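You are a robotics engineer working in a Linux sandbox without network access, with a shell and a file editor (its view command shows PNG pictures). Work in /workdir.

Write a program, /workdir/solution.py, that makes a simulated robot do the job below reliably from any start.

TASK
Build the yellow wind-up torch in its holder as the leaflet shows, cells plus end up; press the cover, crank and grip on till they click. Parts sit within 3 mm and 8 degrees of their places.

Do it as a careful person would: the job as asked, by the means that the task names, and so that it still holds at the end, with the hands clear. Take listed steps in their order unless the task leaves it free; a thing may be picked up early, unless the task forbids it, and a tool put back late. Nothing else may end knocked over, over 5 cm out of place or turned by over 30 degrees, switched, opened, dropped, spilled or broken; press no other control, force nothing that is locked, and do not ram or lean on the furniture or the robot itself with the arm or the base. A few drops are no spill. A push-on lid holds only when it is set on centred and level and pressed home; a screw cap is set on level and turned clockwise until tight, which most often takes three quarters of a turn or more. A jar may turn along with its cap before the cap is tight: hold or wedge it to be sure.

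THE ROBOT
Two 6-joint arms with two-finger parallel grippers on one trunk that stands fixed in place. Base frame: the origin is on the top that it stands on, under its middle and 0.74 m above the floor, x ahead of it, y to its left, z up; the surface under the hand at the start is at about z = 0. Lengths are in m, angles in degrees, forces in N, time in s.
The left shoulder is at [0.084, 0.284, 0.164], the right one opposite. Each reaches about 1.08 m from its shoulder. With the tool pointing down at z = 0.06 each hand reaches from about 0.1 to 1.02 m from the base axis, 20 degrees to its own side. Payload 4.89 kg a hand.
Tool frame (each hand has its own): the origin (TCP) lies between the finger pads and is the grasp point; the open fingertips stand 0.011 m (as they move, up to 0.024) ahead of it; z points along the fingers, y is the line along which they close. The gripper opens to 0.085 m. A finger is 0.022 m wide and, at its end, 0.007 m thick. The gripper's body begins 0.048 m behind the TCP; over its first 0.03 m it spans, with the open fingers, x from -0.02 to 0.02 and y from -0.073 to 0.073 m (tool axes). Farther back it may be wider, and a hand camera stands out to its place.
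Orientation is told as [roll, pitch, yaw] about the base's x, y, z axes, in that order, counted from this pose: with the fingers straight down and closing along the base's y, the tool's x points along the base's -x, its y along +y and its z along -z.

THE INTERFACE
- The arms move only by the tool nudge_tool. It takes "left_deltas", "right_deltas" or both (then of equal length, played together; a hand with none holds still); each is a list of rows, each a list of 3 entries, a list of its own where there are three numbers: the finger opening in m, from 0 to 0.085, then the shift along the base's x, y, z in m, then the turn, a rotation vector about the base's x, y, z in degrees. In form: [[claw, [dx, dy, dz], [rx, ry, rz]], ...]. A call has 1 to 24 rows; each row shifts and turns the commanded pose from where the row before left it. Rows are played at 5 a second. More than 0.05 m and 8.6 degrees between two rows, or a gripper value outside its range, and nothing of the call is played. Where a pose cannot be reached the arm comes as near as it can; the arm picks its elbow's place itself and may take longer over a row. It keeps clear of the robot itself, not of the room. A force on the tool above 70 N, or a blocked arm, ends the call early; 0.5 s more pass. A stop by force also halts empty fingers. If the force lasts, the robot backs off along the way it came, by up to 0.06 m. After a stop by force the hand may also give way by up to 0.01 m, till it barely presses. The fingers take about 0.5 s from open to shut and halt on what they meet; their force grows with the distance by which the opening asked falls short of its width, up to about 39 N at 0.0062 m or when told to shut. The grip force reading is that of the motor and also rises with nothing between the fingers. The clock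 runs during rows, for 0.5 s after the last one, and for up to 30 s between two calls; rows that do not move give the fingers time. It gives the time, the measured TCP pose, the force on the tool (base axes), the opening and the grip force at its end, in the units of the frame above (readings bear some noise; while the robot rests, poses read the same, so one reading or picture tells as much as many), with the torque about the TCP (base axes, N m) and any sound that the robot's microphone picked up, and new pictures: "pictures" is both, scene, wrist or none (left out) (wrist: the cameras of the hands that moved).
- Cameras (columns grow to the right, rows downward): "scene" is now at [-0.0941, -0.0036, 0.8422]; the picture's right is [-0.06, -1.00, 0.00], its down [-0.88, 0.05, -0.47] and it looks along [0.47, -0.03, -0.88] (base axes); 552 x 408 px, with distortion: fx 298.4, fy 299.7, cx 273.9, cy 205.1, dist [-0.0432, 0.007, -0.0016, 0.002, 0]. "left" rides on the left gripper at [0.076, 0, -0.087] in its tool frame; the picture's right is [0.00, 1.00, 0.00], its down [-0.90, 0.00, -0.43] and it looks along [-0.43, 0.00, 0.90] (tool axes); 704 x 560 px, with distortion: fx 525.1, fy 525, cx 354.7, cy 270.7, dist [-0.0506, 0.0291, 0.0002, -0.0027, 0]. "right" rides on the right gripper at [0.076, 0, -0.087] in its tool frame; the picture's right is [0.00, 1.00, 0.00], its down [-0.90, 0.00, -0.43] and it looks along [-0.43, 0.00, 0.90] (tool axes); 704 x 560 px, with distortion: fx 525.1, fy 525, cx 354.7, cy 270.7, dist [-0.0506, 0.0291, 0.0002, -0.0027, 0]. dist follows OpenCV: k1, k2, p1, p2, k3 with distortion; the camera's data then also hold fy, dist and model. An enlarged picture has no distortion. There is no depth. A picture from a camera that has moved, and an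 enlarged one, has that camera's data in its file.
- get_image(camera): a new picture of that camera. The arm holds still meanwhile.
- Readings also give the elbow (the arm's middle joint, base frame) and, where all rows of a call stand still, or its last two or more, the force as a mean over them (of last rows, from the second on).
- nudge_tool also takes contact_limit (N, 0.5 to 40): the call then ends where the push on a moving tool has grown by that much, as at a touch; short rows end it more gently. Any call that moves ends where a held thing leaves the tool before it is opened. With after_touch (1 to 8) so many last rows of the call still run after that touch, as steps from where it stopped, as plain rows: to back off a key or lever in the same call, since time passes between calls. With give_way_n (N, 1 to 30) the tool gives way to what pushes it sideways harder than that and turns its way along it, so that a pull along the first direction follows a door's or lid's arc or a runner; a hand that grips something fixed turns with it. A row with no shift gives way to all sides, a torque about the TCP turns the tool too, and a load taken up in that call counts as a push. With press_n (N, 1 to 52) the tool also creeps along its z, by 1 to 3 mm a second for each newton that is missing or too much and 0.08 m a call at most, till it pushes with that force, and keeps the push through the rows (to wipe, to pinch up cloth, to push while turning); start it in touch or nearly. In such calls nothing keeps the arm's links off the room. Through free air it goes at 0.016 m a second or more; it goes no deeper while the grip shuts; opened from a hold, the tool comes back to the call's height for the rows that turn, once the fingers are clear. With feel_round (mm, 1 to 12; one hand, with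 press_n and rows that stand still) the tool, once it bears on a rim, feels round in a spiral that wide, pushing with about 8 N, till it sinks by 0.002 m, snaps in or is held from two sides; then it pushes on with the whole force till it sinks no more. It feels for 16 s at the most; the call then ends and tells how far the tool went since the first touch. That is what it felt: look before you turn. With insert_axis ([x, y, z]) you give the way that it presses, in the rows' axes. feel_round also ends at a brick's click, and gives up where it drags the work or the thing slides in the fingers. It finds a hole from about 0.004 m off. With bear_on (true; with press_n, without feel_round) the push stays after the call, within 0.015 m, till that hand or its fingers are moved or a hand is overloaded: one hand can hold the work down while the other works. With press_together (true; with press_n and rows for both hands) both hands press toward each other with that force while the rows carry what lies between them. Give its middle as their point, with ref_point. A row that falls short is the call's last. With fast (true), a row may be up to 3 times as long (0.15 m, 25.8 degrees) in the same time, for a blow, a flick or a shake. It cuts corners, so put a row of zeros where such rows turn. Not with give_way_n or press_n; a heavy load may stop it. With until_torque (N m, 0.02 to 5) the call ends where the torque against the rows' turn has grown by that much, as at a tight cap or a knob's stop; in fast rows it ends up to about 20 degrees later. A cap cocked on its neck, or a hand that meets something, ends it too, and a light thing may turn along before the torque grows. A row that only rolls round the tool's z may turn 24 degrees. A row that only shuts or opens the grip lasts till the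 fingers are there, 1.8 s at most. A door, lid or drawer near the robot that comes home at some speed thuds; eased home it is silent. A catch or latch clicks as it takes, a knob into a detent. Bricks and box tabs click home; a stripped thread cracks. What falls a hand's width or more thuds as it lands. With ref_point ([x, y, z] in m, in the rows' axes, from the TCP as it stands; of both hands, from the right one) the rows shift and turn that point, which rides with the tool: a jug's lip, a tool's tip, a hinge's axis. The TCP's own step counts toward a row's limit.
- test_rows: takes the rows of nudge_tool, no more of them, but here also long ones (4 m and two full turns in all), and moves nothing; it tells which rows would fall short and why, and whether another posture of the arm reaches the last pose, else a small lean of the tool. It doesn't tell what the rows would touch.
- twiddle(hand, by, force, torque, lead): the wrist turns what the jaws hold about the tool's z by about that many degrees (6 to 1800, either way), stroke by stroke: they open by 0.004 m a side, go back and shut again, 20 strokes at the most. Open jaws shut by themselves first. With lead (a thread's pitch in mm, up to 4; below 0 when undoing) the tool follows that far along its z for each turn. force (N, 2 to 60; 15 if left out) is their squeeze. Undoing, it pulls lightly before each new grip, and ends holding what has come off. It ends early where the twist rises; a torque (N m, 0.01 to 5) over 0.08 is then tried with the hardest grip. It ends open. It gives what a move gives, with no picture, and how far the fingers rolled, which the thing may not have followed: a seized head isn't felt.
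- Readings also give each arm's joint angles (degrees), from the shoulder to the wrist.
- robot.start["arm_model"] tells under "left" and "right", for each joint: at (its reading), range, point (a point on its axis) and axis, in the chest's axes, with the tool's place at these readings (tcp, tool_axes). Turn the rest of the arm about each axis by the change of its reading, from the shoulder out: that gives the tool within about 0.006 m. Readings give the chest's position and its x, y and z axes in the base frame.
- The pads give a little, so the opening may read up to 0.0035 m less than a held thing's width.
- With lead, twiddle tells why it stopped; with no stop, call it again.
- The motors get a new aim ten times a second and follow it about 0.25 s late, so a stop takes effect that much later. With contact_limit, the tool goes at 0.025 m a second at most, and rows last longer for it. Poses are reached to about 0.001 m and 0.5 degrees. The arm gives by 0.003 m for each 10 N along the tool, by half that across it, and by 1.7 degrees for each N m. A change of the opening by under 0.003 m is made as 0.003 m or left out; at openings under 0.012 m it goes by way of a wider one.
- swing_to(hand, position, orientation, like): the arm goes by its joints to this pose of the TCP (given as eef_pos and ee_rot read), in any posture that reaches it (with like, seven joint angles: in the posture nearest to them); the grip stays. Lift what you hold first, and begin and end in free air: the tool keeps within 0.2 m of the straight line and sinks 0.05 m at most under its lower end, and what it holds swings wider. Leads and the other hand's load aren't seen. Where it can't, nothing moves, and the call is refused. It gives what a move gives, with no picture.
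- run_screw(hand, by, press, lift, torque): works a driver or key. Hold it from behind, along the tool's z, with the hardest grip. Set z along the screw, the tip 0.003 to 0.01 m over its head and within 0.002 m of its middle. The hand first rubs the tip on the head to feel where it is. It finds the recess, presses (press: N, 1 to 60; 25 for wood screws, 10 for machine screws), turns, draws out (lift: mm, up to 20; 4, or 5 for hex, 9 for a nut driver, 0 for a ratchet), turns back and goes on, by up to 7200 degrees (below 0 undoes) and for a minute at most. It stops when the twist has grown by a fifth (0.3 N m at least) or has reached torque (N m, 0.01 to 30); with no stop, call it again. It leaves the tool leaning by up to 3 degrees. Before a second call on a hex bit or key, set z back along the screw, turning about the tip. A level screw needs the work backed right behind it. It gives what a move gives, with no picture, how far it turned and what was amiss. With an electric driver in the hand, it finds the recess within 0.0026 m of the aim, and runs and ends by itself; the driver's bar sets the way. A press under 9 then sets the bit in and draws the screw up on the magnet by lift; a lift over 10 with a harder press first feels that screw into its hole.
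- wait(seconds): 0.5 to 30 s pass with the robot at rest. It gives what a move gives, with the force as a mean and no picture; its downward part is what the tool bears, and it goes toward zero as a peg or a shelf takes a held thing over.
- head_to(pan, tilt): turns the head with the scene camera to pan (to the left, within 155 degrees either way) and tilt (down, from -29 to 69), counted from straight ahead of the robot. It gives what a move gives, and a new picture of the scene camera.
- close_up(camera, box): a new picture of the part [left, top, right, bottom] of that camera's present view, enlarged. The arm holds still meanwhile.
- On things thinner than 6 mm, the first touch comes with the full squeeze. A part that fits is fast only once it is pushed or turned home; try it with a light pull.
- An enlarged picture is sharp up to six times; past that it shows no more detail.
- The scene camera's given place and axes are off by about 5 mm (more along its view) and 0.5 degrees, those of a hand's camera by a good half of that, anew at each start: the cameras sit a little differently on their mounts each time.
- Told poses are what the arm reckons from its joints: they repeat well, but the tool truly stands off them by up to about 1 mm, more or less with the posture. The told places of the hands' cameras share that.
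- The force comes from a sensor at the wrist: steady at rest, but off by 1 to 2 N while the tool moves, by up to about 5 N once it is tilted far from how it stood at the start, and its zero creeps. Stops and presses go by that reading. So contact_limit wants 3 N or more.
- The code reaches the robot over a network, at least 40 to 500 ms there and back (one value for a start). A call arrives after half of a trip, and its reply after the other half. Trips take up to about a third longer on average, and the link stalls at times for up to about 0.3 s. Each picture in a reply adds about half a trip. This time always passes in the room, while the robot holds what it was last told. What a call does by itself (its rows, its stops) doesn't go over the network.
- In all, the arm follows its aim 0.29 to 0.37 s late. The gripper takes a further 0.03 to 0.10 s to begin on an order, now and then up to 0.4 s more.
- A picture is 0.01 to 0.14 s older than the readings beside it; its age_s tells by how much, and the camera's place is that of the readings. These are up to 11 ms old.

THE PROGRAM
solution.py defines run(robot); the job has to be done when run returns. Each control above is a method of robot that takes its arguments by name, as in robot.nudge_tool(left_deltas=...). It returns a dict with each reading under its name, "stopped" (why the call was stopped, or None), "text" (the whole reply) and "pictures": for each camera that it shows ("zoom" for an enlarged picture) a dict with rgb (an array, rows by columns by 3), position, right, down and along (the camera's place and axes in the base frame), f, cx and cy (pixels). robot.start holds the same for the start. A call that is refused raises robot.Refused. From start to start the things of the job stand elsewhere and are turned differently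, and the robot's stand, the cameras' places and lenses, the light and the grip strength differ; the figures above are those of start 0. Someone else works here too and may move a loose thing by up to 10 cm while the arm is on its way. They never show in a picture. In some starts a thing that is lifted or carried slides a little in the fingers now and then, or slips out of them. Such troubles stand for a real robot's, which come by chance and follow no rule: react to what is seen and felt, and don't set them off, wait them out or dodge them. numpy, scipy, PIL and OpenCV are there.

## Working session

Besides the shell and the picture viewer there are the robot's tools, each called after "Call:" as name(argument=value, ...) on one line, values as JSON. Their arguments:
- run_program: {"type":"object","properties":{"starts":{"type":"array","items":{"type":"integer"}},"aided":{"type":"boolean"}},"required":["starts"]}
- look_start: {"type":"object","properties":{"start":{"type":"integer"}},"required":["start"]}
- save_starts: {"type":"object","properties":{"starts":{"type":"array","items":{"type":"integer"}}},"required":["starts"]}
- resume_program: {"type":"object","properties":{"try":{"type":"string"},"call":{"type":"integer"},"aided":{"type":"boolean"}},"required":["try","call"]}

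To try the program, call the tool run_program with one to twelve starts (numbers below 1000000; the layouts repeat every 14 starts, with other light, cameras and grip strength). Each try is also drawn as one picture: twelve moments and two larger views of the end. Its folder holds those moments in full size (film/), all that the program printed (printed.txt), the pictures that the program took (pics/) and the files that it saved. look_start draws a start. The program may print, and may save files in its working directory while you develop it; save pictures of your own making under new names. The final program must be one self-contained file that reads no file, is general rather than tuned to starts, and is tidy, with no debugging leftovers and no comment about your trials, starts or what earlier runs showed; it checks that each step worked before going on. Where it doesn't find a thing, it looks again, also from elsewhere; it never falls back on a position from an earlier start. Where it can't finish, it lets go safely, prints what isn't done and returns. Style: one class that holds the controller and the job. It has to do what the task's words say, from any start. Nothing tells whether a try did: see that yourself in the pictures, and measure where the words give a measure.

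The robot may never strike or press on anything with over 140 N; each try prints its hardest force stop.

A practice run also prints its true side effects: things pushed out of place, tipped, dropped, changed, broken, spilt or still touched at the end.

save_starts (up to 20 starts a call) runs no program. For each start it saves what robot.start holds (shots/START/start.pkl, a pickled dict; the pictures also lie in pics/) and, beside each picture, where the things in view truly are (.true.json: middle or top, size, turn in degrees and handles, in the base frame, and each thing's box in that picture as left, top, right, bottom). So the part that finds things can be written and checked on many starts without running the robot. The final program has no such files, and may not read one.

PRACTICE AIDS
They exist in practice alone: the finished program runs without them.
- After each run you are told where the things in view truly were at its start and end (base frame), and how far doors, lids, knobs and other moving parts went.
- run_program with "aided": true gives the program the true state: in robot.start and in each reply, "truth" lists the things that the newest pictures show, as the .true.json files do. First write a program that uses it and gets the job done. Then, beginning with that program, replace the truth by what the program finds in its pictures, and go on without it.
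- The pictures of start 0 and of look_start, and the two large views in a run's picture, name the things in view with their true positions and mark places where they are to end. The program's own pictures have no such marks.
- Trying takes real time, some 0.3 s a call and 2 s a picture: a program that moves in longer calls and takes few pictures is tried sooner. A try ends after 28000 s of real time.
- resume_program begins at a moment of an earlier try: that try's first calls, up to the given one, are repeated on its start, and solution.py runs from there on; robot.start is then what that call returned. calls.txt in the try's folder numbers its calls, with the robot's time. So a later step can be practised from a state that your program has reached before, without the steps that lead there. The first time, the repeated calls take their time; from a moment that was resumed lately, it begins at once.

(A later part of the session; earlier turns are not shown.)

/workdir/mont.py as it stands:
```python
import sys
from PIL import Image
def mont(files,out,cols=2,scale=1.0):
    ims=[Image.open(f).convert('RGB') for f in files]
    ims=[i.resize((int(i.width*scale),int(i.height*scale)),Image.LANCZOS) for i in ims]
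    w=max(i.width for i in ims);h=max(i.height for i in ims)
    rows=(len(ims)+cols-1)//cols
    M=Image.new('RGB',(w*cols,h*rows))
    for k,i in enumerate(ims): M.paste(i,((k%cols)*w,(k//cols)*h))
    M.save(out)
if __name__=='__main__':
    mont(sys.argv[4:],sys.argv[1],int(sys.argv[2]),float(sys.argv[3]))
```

View /workdir/tmp/a.png

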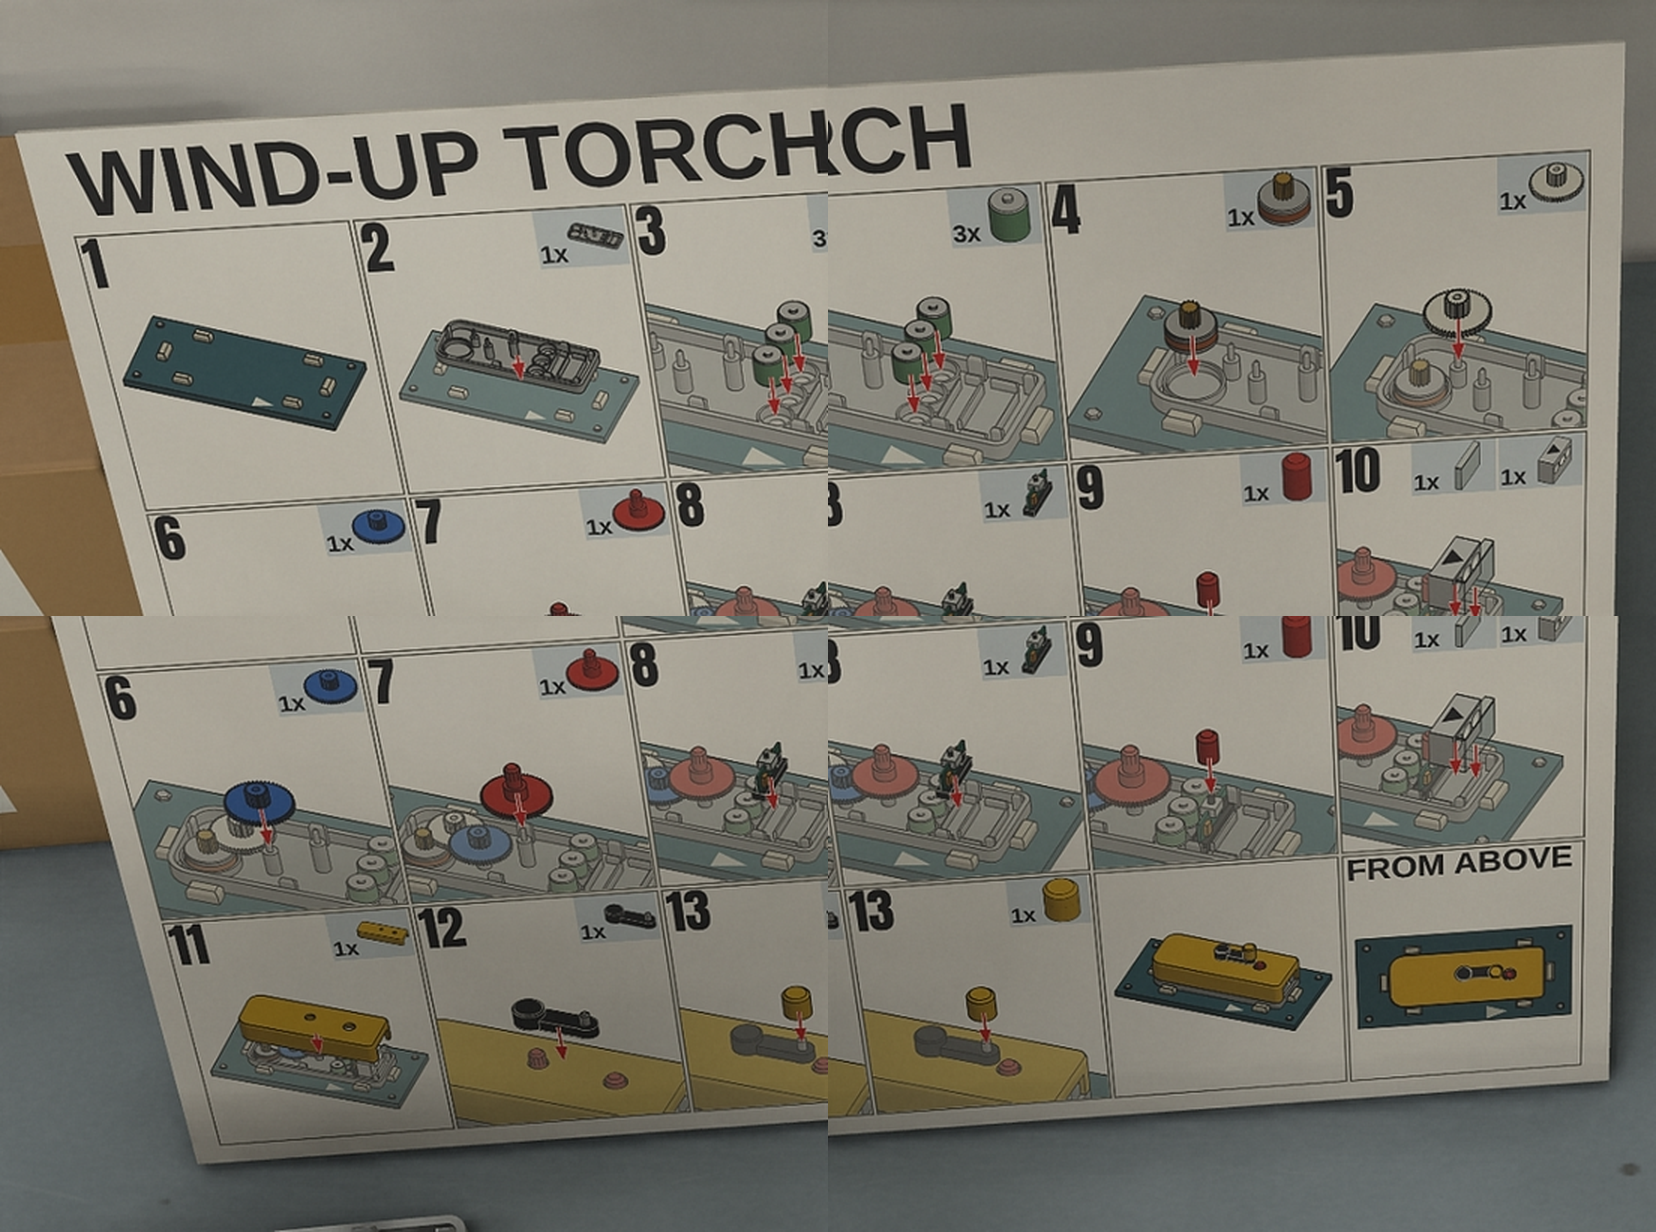

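View /workdir/tmp/b.png

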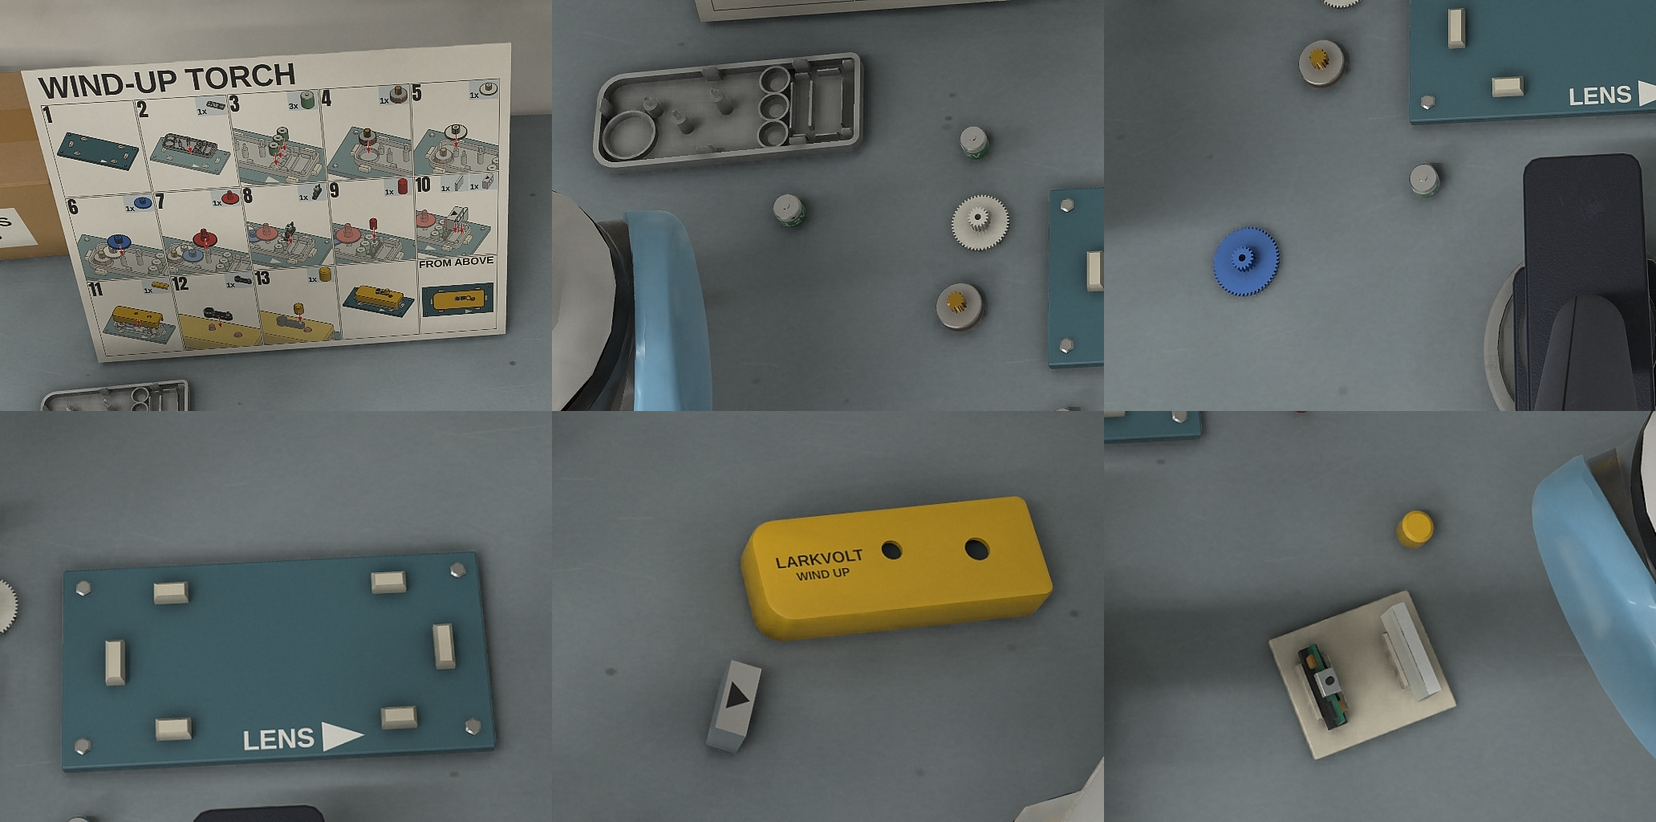

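```bash
cd /workdir; python3 mont.py tmp/a.png 3 1.1 shots/{0,1,2,3,4,5,6,7,8}/pics/000_scene.png;python3 mont.py tmp/b.png 3 1.1 shots/{9,10,11,12,13}/pics/000_scene.png; python3 - <<'EOF'
import json,pickle
for s in range(14):
    d=pickle.load(open(f'shots/{s}/start.pkl','rb'))
    print(s,d['left_eef_pos'],d['right_eef_pos'],d['head pan, tilt'],d['chest position'], d['pictures']['scene']['position'])
    t=json.load(open(f'shots/{s}/pics/000_scene.true.json'))
    print('   ',' | '.join(f"{x['name']} {x['centre'][0]:.3f},{x['centre'][1]:.3f} {x['yaw']:.0f}" for x in t['things']))
EOF
```

```text
0 [0.5836, 0.3779, 0.2919] [0.5465, -0.1226, 0.2954] [-3.1, 62.0] [0.0, 0.0, 0.164] [-0.0941 -0.0036  0.8422]
    bottom case 0.267,0.268 -87 | short cell 0.087,0.081 -103 | short cell 0.242,0.131 -32 | short cell 0.208,0.230 35 | dynamo 0.151,0.136 -91 | white gear 0.198,0.127 -83 | blue gear 0.053,0.172 -63 | switch board 0.004,-0.151 -74 | triple reflector 0.197,-0.217 -111 | flat lens 0.015,-0.189 -74 | top cover 0.267,-0.309 -87 | crank grip 0.069,-0.202 -87 | gear carton 0.530,0.440 -87 | leaflet 0.427,0.084 -88 | dynamo carton 0.540,-0.410 -94
1 [0.5548, 0.3676, 0.2428] [0.5431, -0.1386, 0.3318] [1.7, 71.6] [-0.0, -0.0, 0.164] [-0.1068  0.0016  0.8321]
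    bottom case 0.281,0.231 -86 | short cell 0.255,0.081 -89 | short cell 0.169,0.136 -5 | dynamo 0.070,0.092 -114 | white gear 0.012,0.142 -120 | blue gear 0.108,0.167 -85 | switch board 0.045,-0.101 -122 | triple reflector 0.110,-0.221 -100 | flat lens 0.023,-0.135 -122 | top cover 0.231,-0.256 -88 | crank grip 0.292,-0.199 -95 | gear carton 0.530,0.440 -87 | leaflet 0.428,0.041 -90 | dynamo carton 0.540,-0.410 -94
2 [0.5558, 0.2908, 0.3199] [0.5168, -0.2182, 0.3155] [5.0, 61.0] [0.0, -0.0001, 0.164] [-0.0931  0.0058  0.8433]
    bottom case 0.258,0.267 -82 | short cell 0.193,0.216 -40 | short cell 0.180,0.164 -23 | dynamo 0.109,0.158 -98 | white gear 0.083,0.228 -72 | blue gear 0.024,0.133 -103 | switch board 0.043,-0.153 -118 | triple reflector 0.156,-0.230 -83 | flat lens 0.024,-0.188 -118 | top cover 0.252,-0.281 -114 | crank grip 0.096,-0.229 -99 | leaflet 0.440,-0.059 -95 | gear carton 0.530,0.440 -87 | dynamo carton 0.540,-0.410 -94
3 [0.4855, 0.2814, 0.2605] [0.5573, -0.063, 0.3156] [0.6, 63.7] [0.0, 0.0001, 0.1641] [-9.610e-02  7.000e-04  8.402e-01]
    bottom case 0.260,0.190 -92 | dynamo 0.122,0.164 -79 | white gear 0.184,0.193 -60 | blue gear 0.024,0.161 -100 | switch board 0.007,-0.143 -76 | triple reflector 0.061,-0.088 -119 | flat lens 0.017,-0.182 -76 | top cover 0.255,-0.257 -116 | crank arm -0.014,-0.247 -24 | gear carton 0.530,0.440 -87 | leaflet 0.477,-0.001 -80 | dynamo carton 0.540,-0.410 -94 | adapter 0.253,0.566 4
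4 [0.518, 0.2163, 0.3294] [0.5289, -0.1863, 0.3351] [4.6, 68.7] [0.0002, -0.0, 0.1641] [-0.1029  0.0046  0.8349]
    bottom case 0.031,-0.145 110 | short cell 0.173,-0.162 53 | short cell 0.133,-0.164 138 | short cell 0.209,-0.127 -157 | dynamo 0.265,-0.029 98 | white gear 0.187,-0.256 68 | blue gear 0.312,-0.001 83 | red gear 0.314,-0.246 76 | switch board 0.306,0.137 104 | triple reflector 0.233,0.241 71 | flat lens 0.296,0.176 104 | top cover 0.043,0.186 84 | crank arm 0.300,0.234 135 | crank grip 0.114,0.213 108 | slotted rest 0.301,0.157 104
5 [0.5624, 0.4155, 0.2673] [0.5486, -0.1173, 0.3224] [9.8, 63.8] [-0.0, 0.0, 0.164] [-0.0971  0.0108  0.8401]
    bottom case 0.260,0.199 -99 | dynamo 0.024,0.078 -107 | white gear 0.072,0.139 -65 | blue gear 0.172,0.203 -95 | red gear 0.015,0.242 -58 | switch board 0.030,-0.084 -98 | triple reflector 0.037,-0.191 -77 | flat lens 0.025,-0.124 -98 | top cover 0.283,-0.169 -91 | crank arm 0.170,-0.206 -22 | crank grip 0.158,-0.302 -82 | gear carton 0.530,0.440 -87 | leaflet 0.443,-0.054 -87 | dynamo carton 0.540,-0.410 -94
6 [0.4788, 0.3572, 0.2995] [0.5579, -0.0587, 0.2511] [3.0, 68.0] [-0.0001, 0.0, 0.1641] [-0.1019  0.0031  0.8356]
    bottom case 0.273,0.268 -99 | dynamo 0.254,0.139 -56 | white gear 0.023,0.111 -52 | blue gear 0.098,0.135 -101 | switch board -0.014,-0.147 -91 | triple reflector 0.193,-0.217 -104 | flat lens -0.014,-0.187 -91 | top cover 0.276,-0.200 -94 | leaflet 0.464,-0.052 -98 | gear carton 0.530,0.440 -87 | dynamo carton 0.540,-0.410 -94
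7 [0.5598, 0.029, 0.3145] [0.5187, -0.496, 0.2733] [-2.2, 65.6] [-0.0001, 0.0, 0.1638] [-0.0987 -0.0024  0.8381]
    bottom case 0.028,-0.251 78 | short cell -0.033,-0.088 117 | short cell 0.212,-0.107 125 | short cell 0.120,-0.265 -166 | dynamo 0.240,-0.035 78 | white gear 0.169,-0.230 120 | blue gear 0.301,-0.083 120 | red gear 0.258,-0.264 109 | switch board 0.254,0.055 55 | triple reflector 0.186,0.199 90 | flat lens 0.277,0.088 55 | top cover 0.034,0.147 70 | crank arm 0.137,0.250 172 | crank grip 0.219,0.258 107 | slotted rest 0.266,0.071 55
8 [0.5647, 0.4564, 0.2953] [0.5385, -0.1568, 0.3181] [7.3, 70.4] [0.0001, -0.0001, 0.1639] [-0.1055  0.007   0.8332]
    bottom case 0.293,0.260 -123 | dynamo 0.233,0.145 -102 | white gear -0.004,0.203 -101 | blue gear 0.116,0.146 -59 | switch board 0.007,-0.094 -109 | triple reflector 0.261,-0.089 -82 | flat lens -0.006,-0.132 -109 | top cover 0.302,-0.205 -70 | gear carton 0.530,0.440 -87 | leaflet 0.483,-0.071 -91 | dynamo carton 0.540,-0.410 -94
9 [0.5013, 0.2526, 0.3144] [0.5376, -0.1604, 0.2782] [-4.3, 71.6] [-0.0, 0.0, 0.164] [-0.1069 -0.004   0.8321]
    bottom case 0.299,0.208 -93 | short cell 0.323,0.026 -104 | short cell 0.167,0.173 -51 | short cell 0.157,0.259 11 | dynamo 0.241,0.100 -50 | white gear 0.226,0.221 -95 | blue gear 0.049,0.077 -69 | red gear 0.020,0.245 -92 | switch board 0.013,-0.110 -88 | triple reflector 0.174,-0.167 -91 | flat lens 0.014,-0.150 -88 | top cover 0.240,-0.285 -85 | crank arm 0.103,-0.192 7 | crank grip 0.049,-0.248 -99 | leaflet 0.474,0.011 -97 | gear carton 0.530,0.440 -87
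10 [0.473, 0.3018, 0.3362] [0.5454, -0.1306, 0.3279] [-14.3, 62.5] [-0.0001, -0.0002, 0.164] [-0.0966 -0.0162  0.8416]
    bottom case 0.308,0.109 -55 | short cell 0.190,0.142 -53 | short cell 0.176,0.206 -54 | short cell 0.096,0.164 3 | dynamo 0.047,0.086 -73 | white gear 0.151,0.258 -89 | blue gear 0.143,0.155 -74 | red gear -0.015,0.160 -74 | switch board 0.044,-0.175 -122 | triple reflector 0.152,-0.260 -94 | flat lens 0.023,-0.209 -122 | top cover 0.291,-0.179 -89 | crank arm -0.002,-0.268 -17 | leaflet 0.509,0.019 -92 | gear carton 0.530,0.440 -87 | dynamo carton 0.540,-0.410 -94
11 [0.474, 0.2983, 0.2856] [0.5421, -0.1462, 0.2668] [-1.5, 71.7] [-0.0001, -0.0, 0.1641] [-0.1069 -0.0013  0.832 ]
    bottom case 0.277,0.244 -76 | short cell 0.219,0.118 -106 | short cell 0.183,0.164 -67 | dynamo 0.121,0.139 -100 | white gear 0.050,0.244 -95 | blue gear 0.061,0.139 -96 | red gear -0.002,0.231 -91 | switch board 0.026,-0.108 -96 | triple reflector 0.154,-0.220 -115 | flat lens 0.022,-0.148 -96 | top cover 0.298,-0.195 -91 | crank grip 0.162,-0.323 -91 | leaflet 0.447,-0.002 -92 | gear carton 0.530,0.440 -87 | dynamo carton 0.540,-0.410 -94 | adapter 0.253,0.566 4
12 [0.5176, 0.2162, 0.329] [0.5368, -0.1634, 0.3029] [-8.4, 68.7] [-0.0, -0.0, 0.164] [-0.1032 -0.0083  0.8349]
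    bottom case 0.279,0.145 -87 | dynamo 0.067,0.062 -123 | white gear 0.178,0.189 -108 | blue gear 0.000,0.142 -73 | red gear 0.011,0.268 -74 | switch board 0.052,-0.153 -90 | triple reflector 0.223,-0.173 -75 | flat lens 0.052,-0.193 -90 | top cover 0.239,-0.306 -88 | leaflet 0.465,-0.028 -101 | gear carton 0.530,0.440 -87 | dynamo carton 0.540,-0.410 -94
13 [0.4966, 0.3788, 0.2934] [0.5428, -0.1415, 0.3226] [-4.3, 68.5] [0.0001, -0.0, 0.164] [-0.1026 -0.0042  0.8352]
    bottom case 0.323,0.246 -92 | dynamo 0.120,0.167 -93 | white gear 0.246,0.213 -82 | blue gear 0.073,0.125 -96 | red gear -0.003,0.218 -115 | switch board -0.003,-0.080 -92 | triple reflector 0.052,-0.169 -86 | flat lens -0.005,-0.120 -92 | top cover 0.296,-0.249 -131 | crank arm 0.080,-0.229 -40 | gear carton 0.530,0.440 -87 | leaflet 0.491,-0.044 -93 | dynamo carton 0.540,-0.410 -94
```

View /workdir/tmp/a.png

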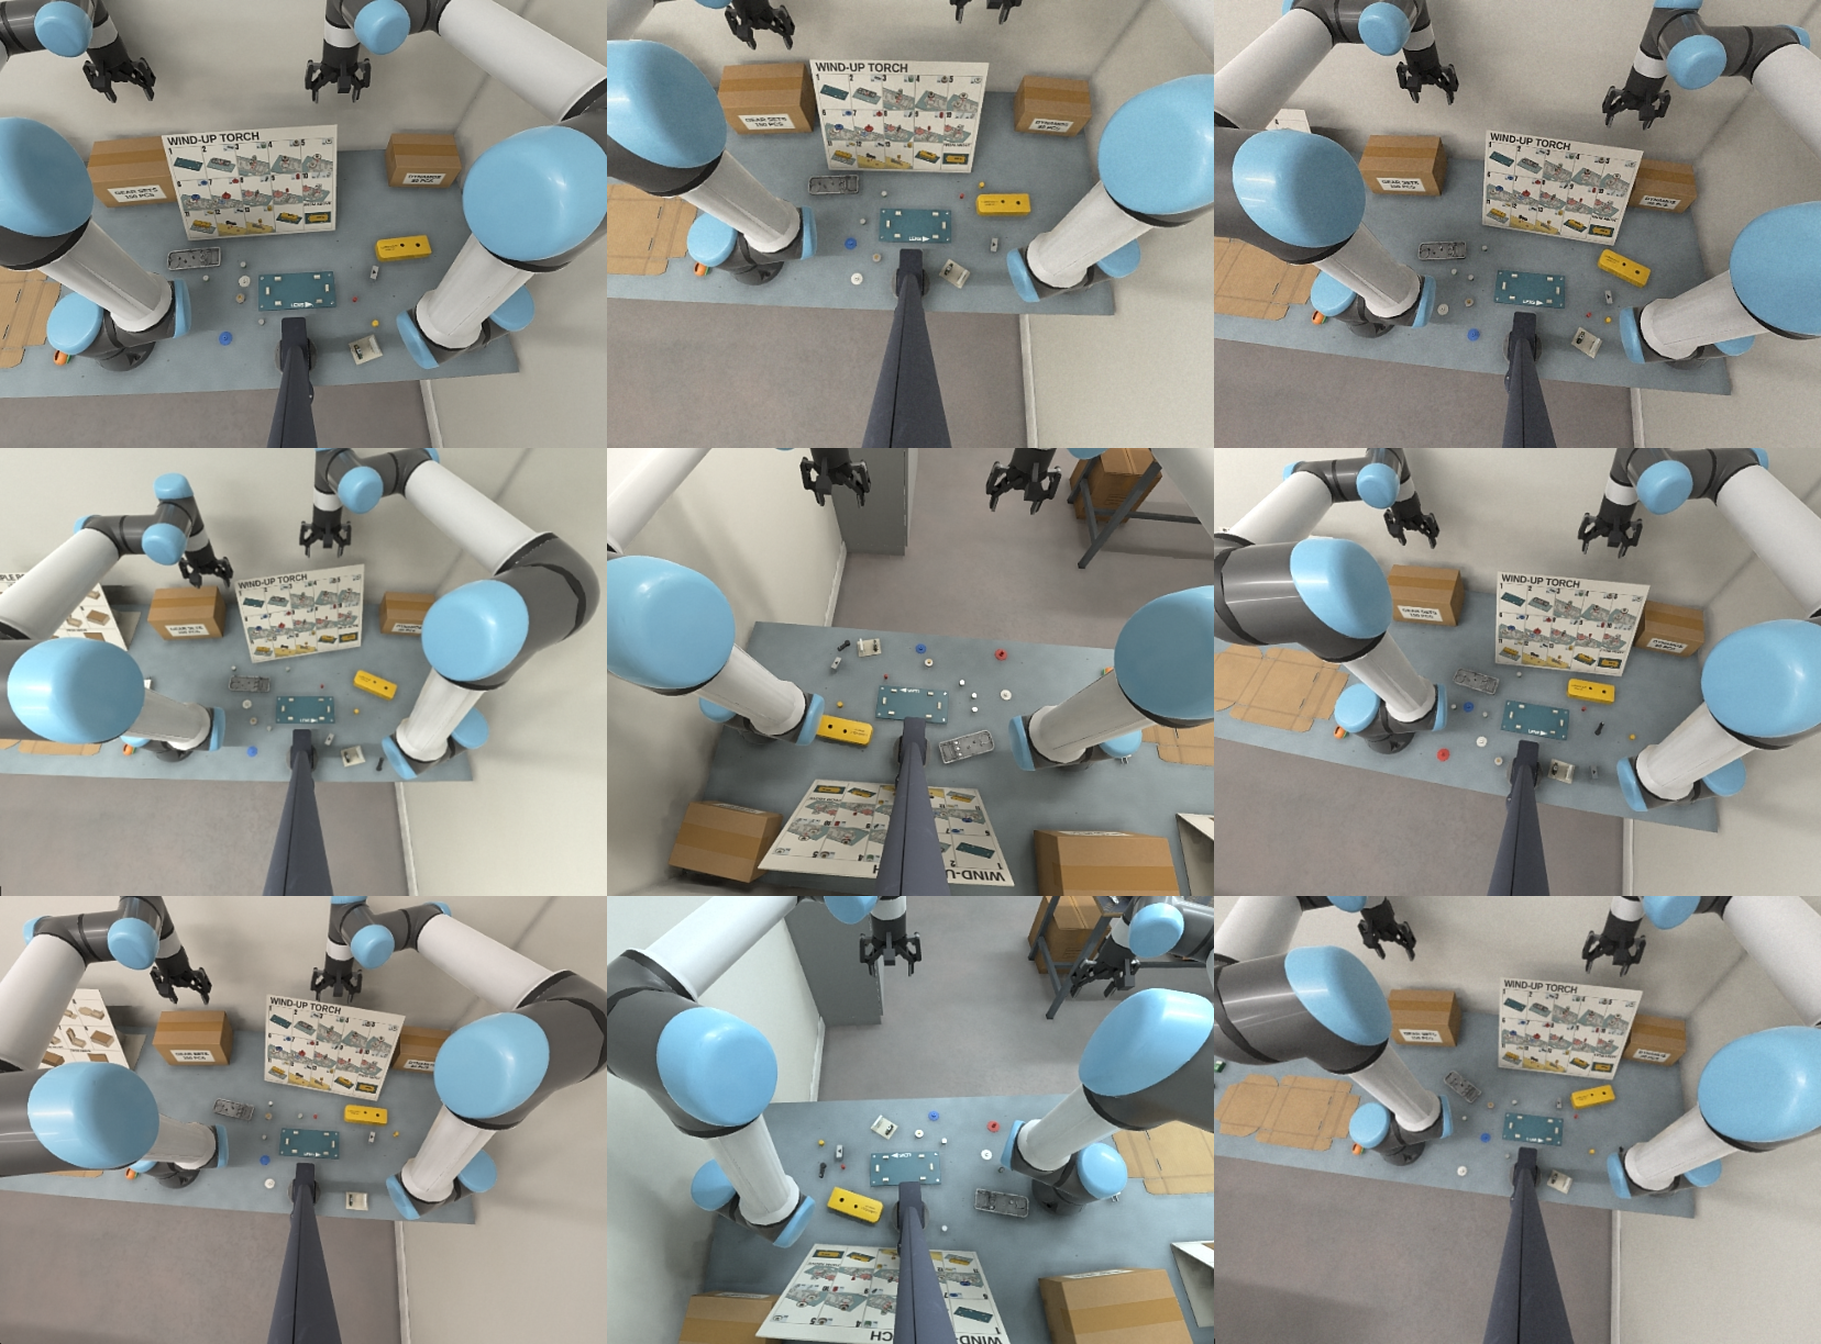

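View /workdir/runs/002_start0/film.png

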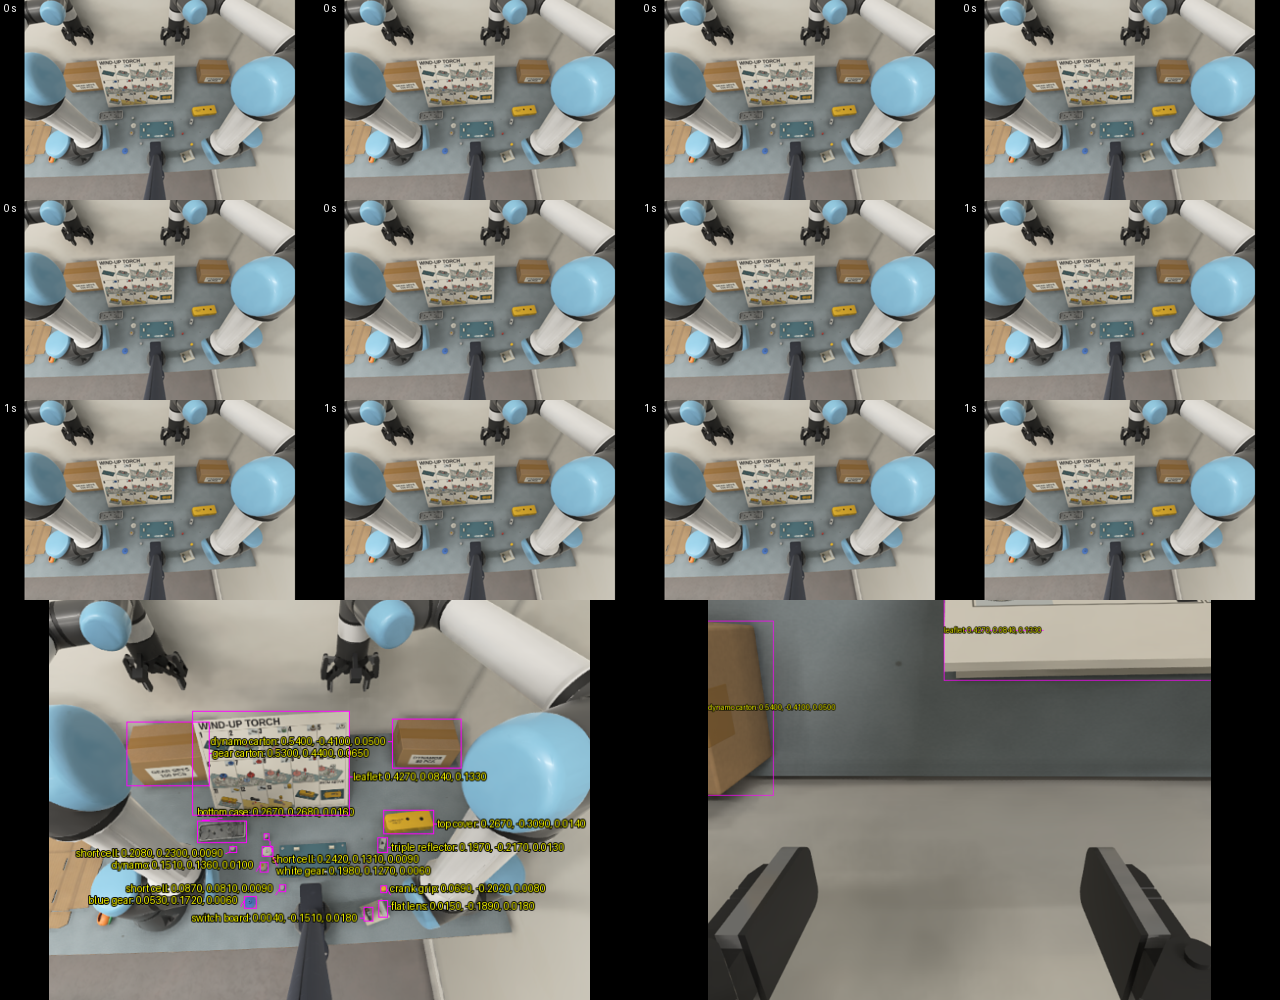

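```bash
cd /workdir; cat > dev.py <<'EOF'
import numpy as np, cv2, time, pickle, os
from scipy.spatial.transform import Rotation as Rot
R0=np.diag([-1.,1.,-1.])
def rz(a): return Rot.from_euler('z',a,degrees=True).as_matrix()
class D:
    def __init__(s,robot):
        s.r=robot; s.last=robot.start; s.cmd={}; s.grip={}
        for h in('left','right'):
            s.cmd[h]=s.pose(h); s.grip[h]=s.last[h+'_gripper_width']
        s.n=0
    def pose(s,h):
        return np.array(s.last[h+'_eef_pos'],float), Rot.from_euler('xyz',s.last[h+'_ee_rot'],degrees=True).as_matrix()
    def rows(s,h,p,R,g,step=0.045,ang=8.0):
        p0,R0_=s.cmd[h]
        d=np.array(p)-p0; rv=Rot.from_matrix(R@R0_.T).as_rotvec(degrees=True)
        n=int(max(1,np.ceil(np.linalg.norm(d)/step),np.ceil(np.linalg.norm(rv)/ang)))
        return [[g,(d/n).tolist(),(rv/n).tolist()]]*n
    def go(s,h,p,yaw=None,R=None,g=None,step=0.045,**kw):
        if R is None: R=s.cmd[h][1] if yaw is None else rz(yaw)
        if g is None: g=s.grip[h]
        s.grip[h]=g=min(g,0.085)
        rows=s.rows(h,p,R,g,step)
        for i in range(0,len(rows),24):
            s.last=s.r.nudge_tool(**{h+'_deltas':rows[i:i+24]},**kw)
            if s.last['stopped']: print('STOP',s.last['stopped']); break
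        s.cmd[h]=(np.array(p,float),R)
        q,Q=s.pose(h)
        e=np.linalg.norm(q-p)
        if e>0.002 or s.last['stopped']:
            print('short',h,p,q,s.last['text']); s.cmd[h]=(q,Q)
        return s.last
    def img(s,h):
        r=s.r.get_image(camera=h); s.n+=1
        return r
    def zoom(s,h,P,k=4):
        p,R=s.pose(h); T=R@R0
        c=p+T@np.array([.076,0,-.087]); A=T@np.array([[0,1,0],[-.9034,0,-.4289],[-.4289,0,.9034]]).T
        v=A.T@(np.array(P)-c); u=354.7+525*v[0]/v[2]; w=270.7+525*v[1]/v[2]
        W,H=704/k,560/k
        u=np.clip(u,W/2,704-W/2); w=np.clip(w,H/2,560-H/2)
        return s.r.close_up(camera=h,box=[int(u-W/2),int(w-H/2),int(u+W/2),int(w+H/2)])
EOF
cat > solution.py <<'EOF'
import sys; sys.path.insert(0,'/workdir')
from dev import *
def run(robot):
    d=D(robot)
    t=time.time()
    print(d.go('left',[0.58,0.378,0.34])['text'])
    d.go('left',[0.25,0.2,0.34])
    d.go('left',[0.2,0.15,0.22],yaw=-90)
    print(time.time()-t)
    r=d.img('left'); print(r['text'],r.keys(),{k:v for k,v in r['pictures']['left'].items() if k!='rgb'})
    print(time.time()-t)
    robot.get_image(camera='scene')
    d.go('left',[0.2,0.05,0.22],yaw=-150)
    d.img('left')
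    d.go('left',[0.15,0.15,0.22],yaw=-180)
    d.img('left')
    d.go('right',[0.55,-0.12,0.34])
    d.go('right',[0.25,-0.25,0.34])
    d.go('right',[0.2,-0.2,0.22],yaw=90)
    d.img('right')
    d.go('right',[0.15,-0.17,0.22],yaw=180)
    d.img('right')
    robot.get_image(camera='scene')
    for h,s in(('left',1),('right',-1)):
        for p in ([0.02,0.245,0.01],[-0.01,0.27,0.01],[0.08,0.23,0.01],[0.16,0.32,0.01],[0.0,0.08,0.01],[-0.03,0.088,0.01],[0.03,0.07,0.01],[0.16,-0.07,0.01]):
            for yaw in(0,-90,-179,90):
                q=[p[0],p[1]*s,p[2]]
                rows=d.rows(h,[q[0],q[1],0.1],rz(yaw*s),0.04,step=1,ang=400)+[[0.04,[0,0,-0.09],[0,0,0]]]
                r=robot.test_rows(**{h+'_deltas':rows})
                print(h,q,yaw*s,r['text'])
    print(r)
    print(time.time()-t)
EOF
```

```text
(no output)
```

Call:
run_program(starts=[0], aided=true)

```text
start 0: the program ran to its end; ended at 24 s after 80 calls; force stops 0; side effects: none; picture: runs/003_start0/film.png
truly, at the start (base frame, m): bottom case middle [0.267, 0.268, 0.016], turned -87.0 degrees; short cell middle [0.087, 0.081, 0.009], turned -103.0 degrees; short cell middle [0.242, 0.131, 0.009], turned -32.0 degrees; short cell middle [0.208, 0.23, 0.009], turned 35.0 degrees; dynamo middle [0.151, 0.136, 0.01], turned -91.0 degrees; white gear middle [0.198, 0.127, 0.006], turned -83.0 degrees; blue gear middle [0.053, 0.172, 0.006], turned -63.0 degrees; switch board middle [0.004, -0.151, 0.018], turned -74.0 degrees; triple reflector middle [0.197, -0.217, 0.013], turned -111.0 degrees; flat lens middle [0.015, -0.189, 0.018], turned -74.0 degrees; top cover middle [0.267, -0.309, 0.014], turned -87.0 degrees; crank grip middle [0.069, -0.202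, 0.008], turned -87.0 degrees; gear carton middle [0.53, 0.44, 0.065], turned -87.0 degrees; leaflet middle [0.427, 0.084, 0.133], turned -88.0 degrees; dynamo carton middle [0.54, -0.41, 0.05], turned -94.0 degrees
truly, at the end (base frame, m): bottom case middle [0.267, 0.268, 0.016], turned -87.0 degrees; short cell middle [0.087, 0.081, 0.009], turned -103.0 degrees; short cell middle [0.242, 0.131, 0.009], turned -32.0 degrees; short cell middle [0.208, 0.23, 0.009], turned 35.0 degrees; dynamo middle [0.151, 0.136, 0.01], turned -91.0 degrees; white gear middle [0.198, 0.127, 0.006], turned -83.0 degrees; blue gear middle [0.053, 0.172, 0.006], turned -63.0 degrees; red gear middle [0.157, 0.295, 0.013], turned -104.0 degrees; switch board middle [0.004, -0.151, 0.018], turned -74.0 degrees; push button middle [0.132, -0.159, 0.009], turned -124.0 degrees; triple reflector middle [0.197, -0.217, 0.013], turned -111.0 degrees; flat lens middle [0.015, -0.189, 0.018], turned -74.0 degrees; top cover middle [0.267, -0.309, 0.014], turned -87.0 degrees; crank grip middle [0.069, -0.202, 0.008], turned -87.0 degrees; leaflet middle [0.427, 0.084, 0.133], turned -88.0 degrees; slotted rest middle [0.01, -0.17, 0.005], turned -74.0 degrees
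rm would meet the other arm; short by 0.034 m and 13.0 degrees; no clear posture reaches the last pose from here; it does with the tool turned by [0.0, 15.0, 0.0] degrees about the base axes)', 'truth': [{'name': 'bottom case', 'centre': [0.267, 0.268, 0.016], 'size': [0.145, 0.056, 0.032], 'yaw': -87.0, 'tilt': 0, 'foot_top_z': [0.0, 0.032]}, {'name': 'short cell', 'centre': [0.087, 0.081, 0.009], 'size': [0.014, 0.014, 0.017], 'yaw': -103.0, 'tilt': 0, 'foot_top_z': [0.0, 0.017]}, {'name': 'short cell', 'centre': [0.242, 0.131, 0.009], 'size': [0.014, 0.014, 0.017], 'yaw': -32.0, 'tilt': 0, 'foot_top_z': [0.0, 0.017]}, {'name': 'short cell', 'centre': [0.208, 0.23, 0.009], 'size': [0.014, 0.014, 0.017], 'yaw': 35.0, 'tilt': 0, 'foot_top_z': [0.0, 0.017]}, {'name': 'dynamo', 'centre': [0.151, 0.136, 0.01], 'size': [0.024, 0.024, 0.02], 'yaw': -91.0, 'tilt': 0, 'foot_top_z': [0.0, 0.02]}, {'name': 'white gear', 'centre': [0.198, 0.127, 0.006], 'size': [0.029, 0.029, 0.012], 'yaw': -83.0, 'tilt': 0, 'foot_top_z': [0.0, 0.012]}, {'name': 'blue gear', 'centre': [0.053, 0.172, 0.006], 'size': [0.031, 0.031, 0.012], 'yaw': -63.0, 'tilt': 0, 'foot_top_z': [0.0, 0.012]}, {'name': 'red gear', 'centre': [0.157, 0.295, 0.013], 'size': [0.035, 0.035, 0.025], 'yaw': -104.0, 'tilt': 0, 'foot_top_z': [0.0, 0.025]}, {'name': 'switch board', 'centre': [0.004, -0.151, 0.018], 'size': [0.008, 0.034, 0.028], 'yaw': -74.0, 'tilt': 0, 'foot_top_z': [0.004, 0.032]}, {'name': 'push button', 'centre': [0.132, -0.159, 0.009], 'size': [0.01, 0.01, 0.018], 'yaw': -124.0, 'tilt': 0, 'foot_top_z': [0.0, 0.018]}, {'name': 'triple reflector', 'centre': [0.197, -0.217, 0.013], 'size': [0.015, 0.036, 0.026], 'yaw': -111.0, 'tilt': 0, 'foot_top_z': [0.0, 0.026]}, {'name': 'flat lens', 'centre': [0.015, -0.189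, 0.018], 'size': [0.006, 0.038, 0.028], 'yaw': -74.0, 'tilt': 0, 'foot_top_z': [0.004, 0.032]}, {'name': 'top cover', 'centre': [0.267, -0.309, 0.014], 'size': [0.145, 0.056, 0.027], 'yaw': -87.0, 'tilt': 0, 'foot_top_z': [0.0, 0.027]}, {'name': 'crank grip', 'centre': [0.069, -0.202, 0.008], 'size': [0.014, 0.014, 0.016], 'yaw': -87.0, 'tilt': 0, 'foot_top_z': [0.0, 0.016]}, {'name': 'leaflet', 'centre': [0.427, 0.084, 0.133], 'size': [0.42, 0.193, 0.265], 'yaw': -88.0, 'tilt': 0, 'foot_top_z': [0.0, 0.265]}, {'name': 'slotted rest', 'centre': [0.01, -0.17, 0.005], 'size': [0.068, 0.052, 0.009], 'yaw': -74.0, 'tilt': 0, 'foot_top_z': [0.0, 0.009]}], 'pictures': {}}
22.59140133857727
```

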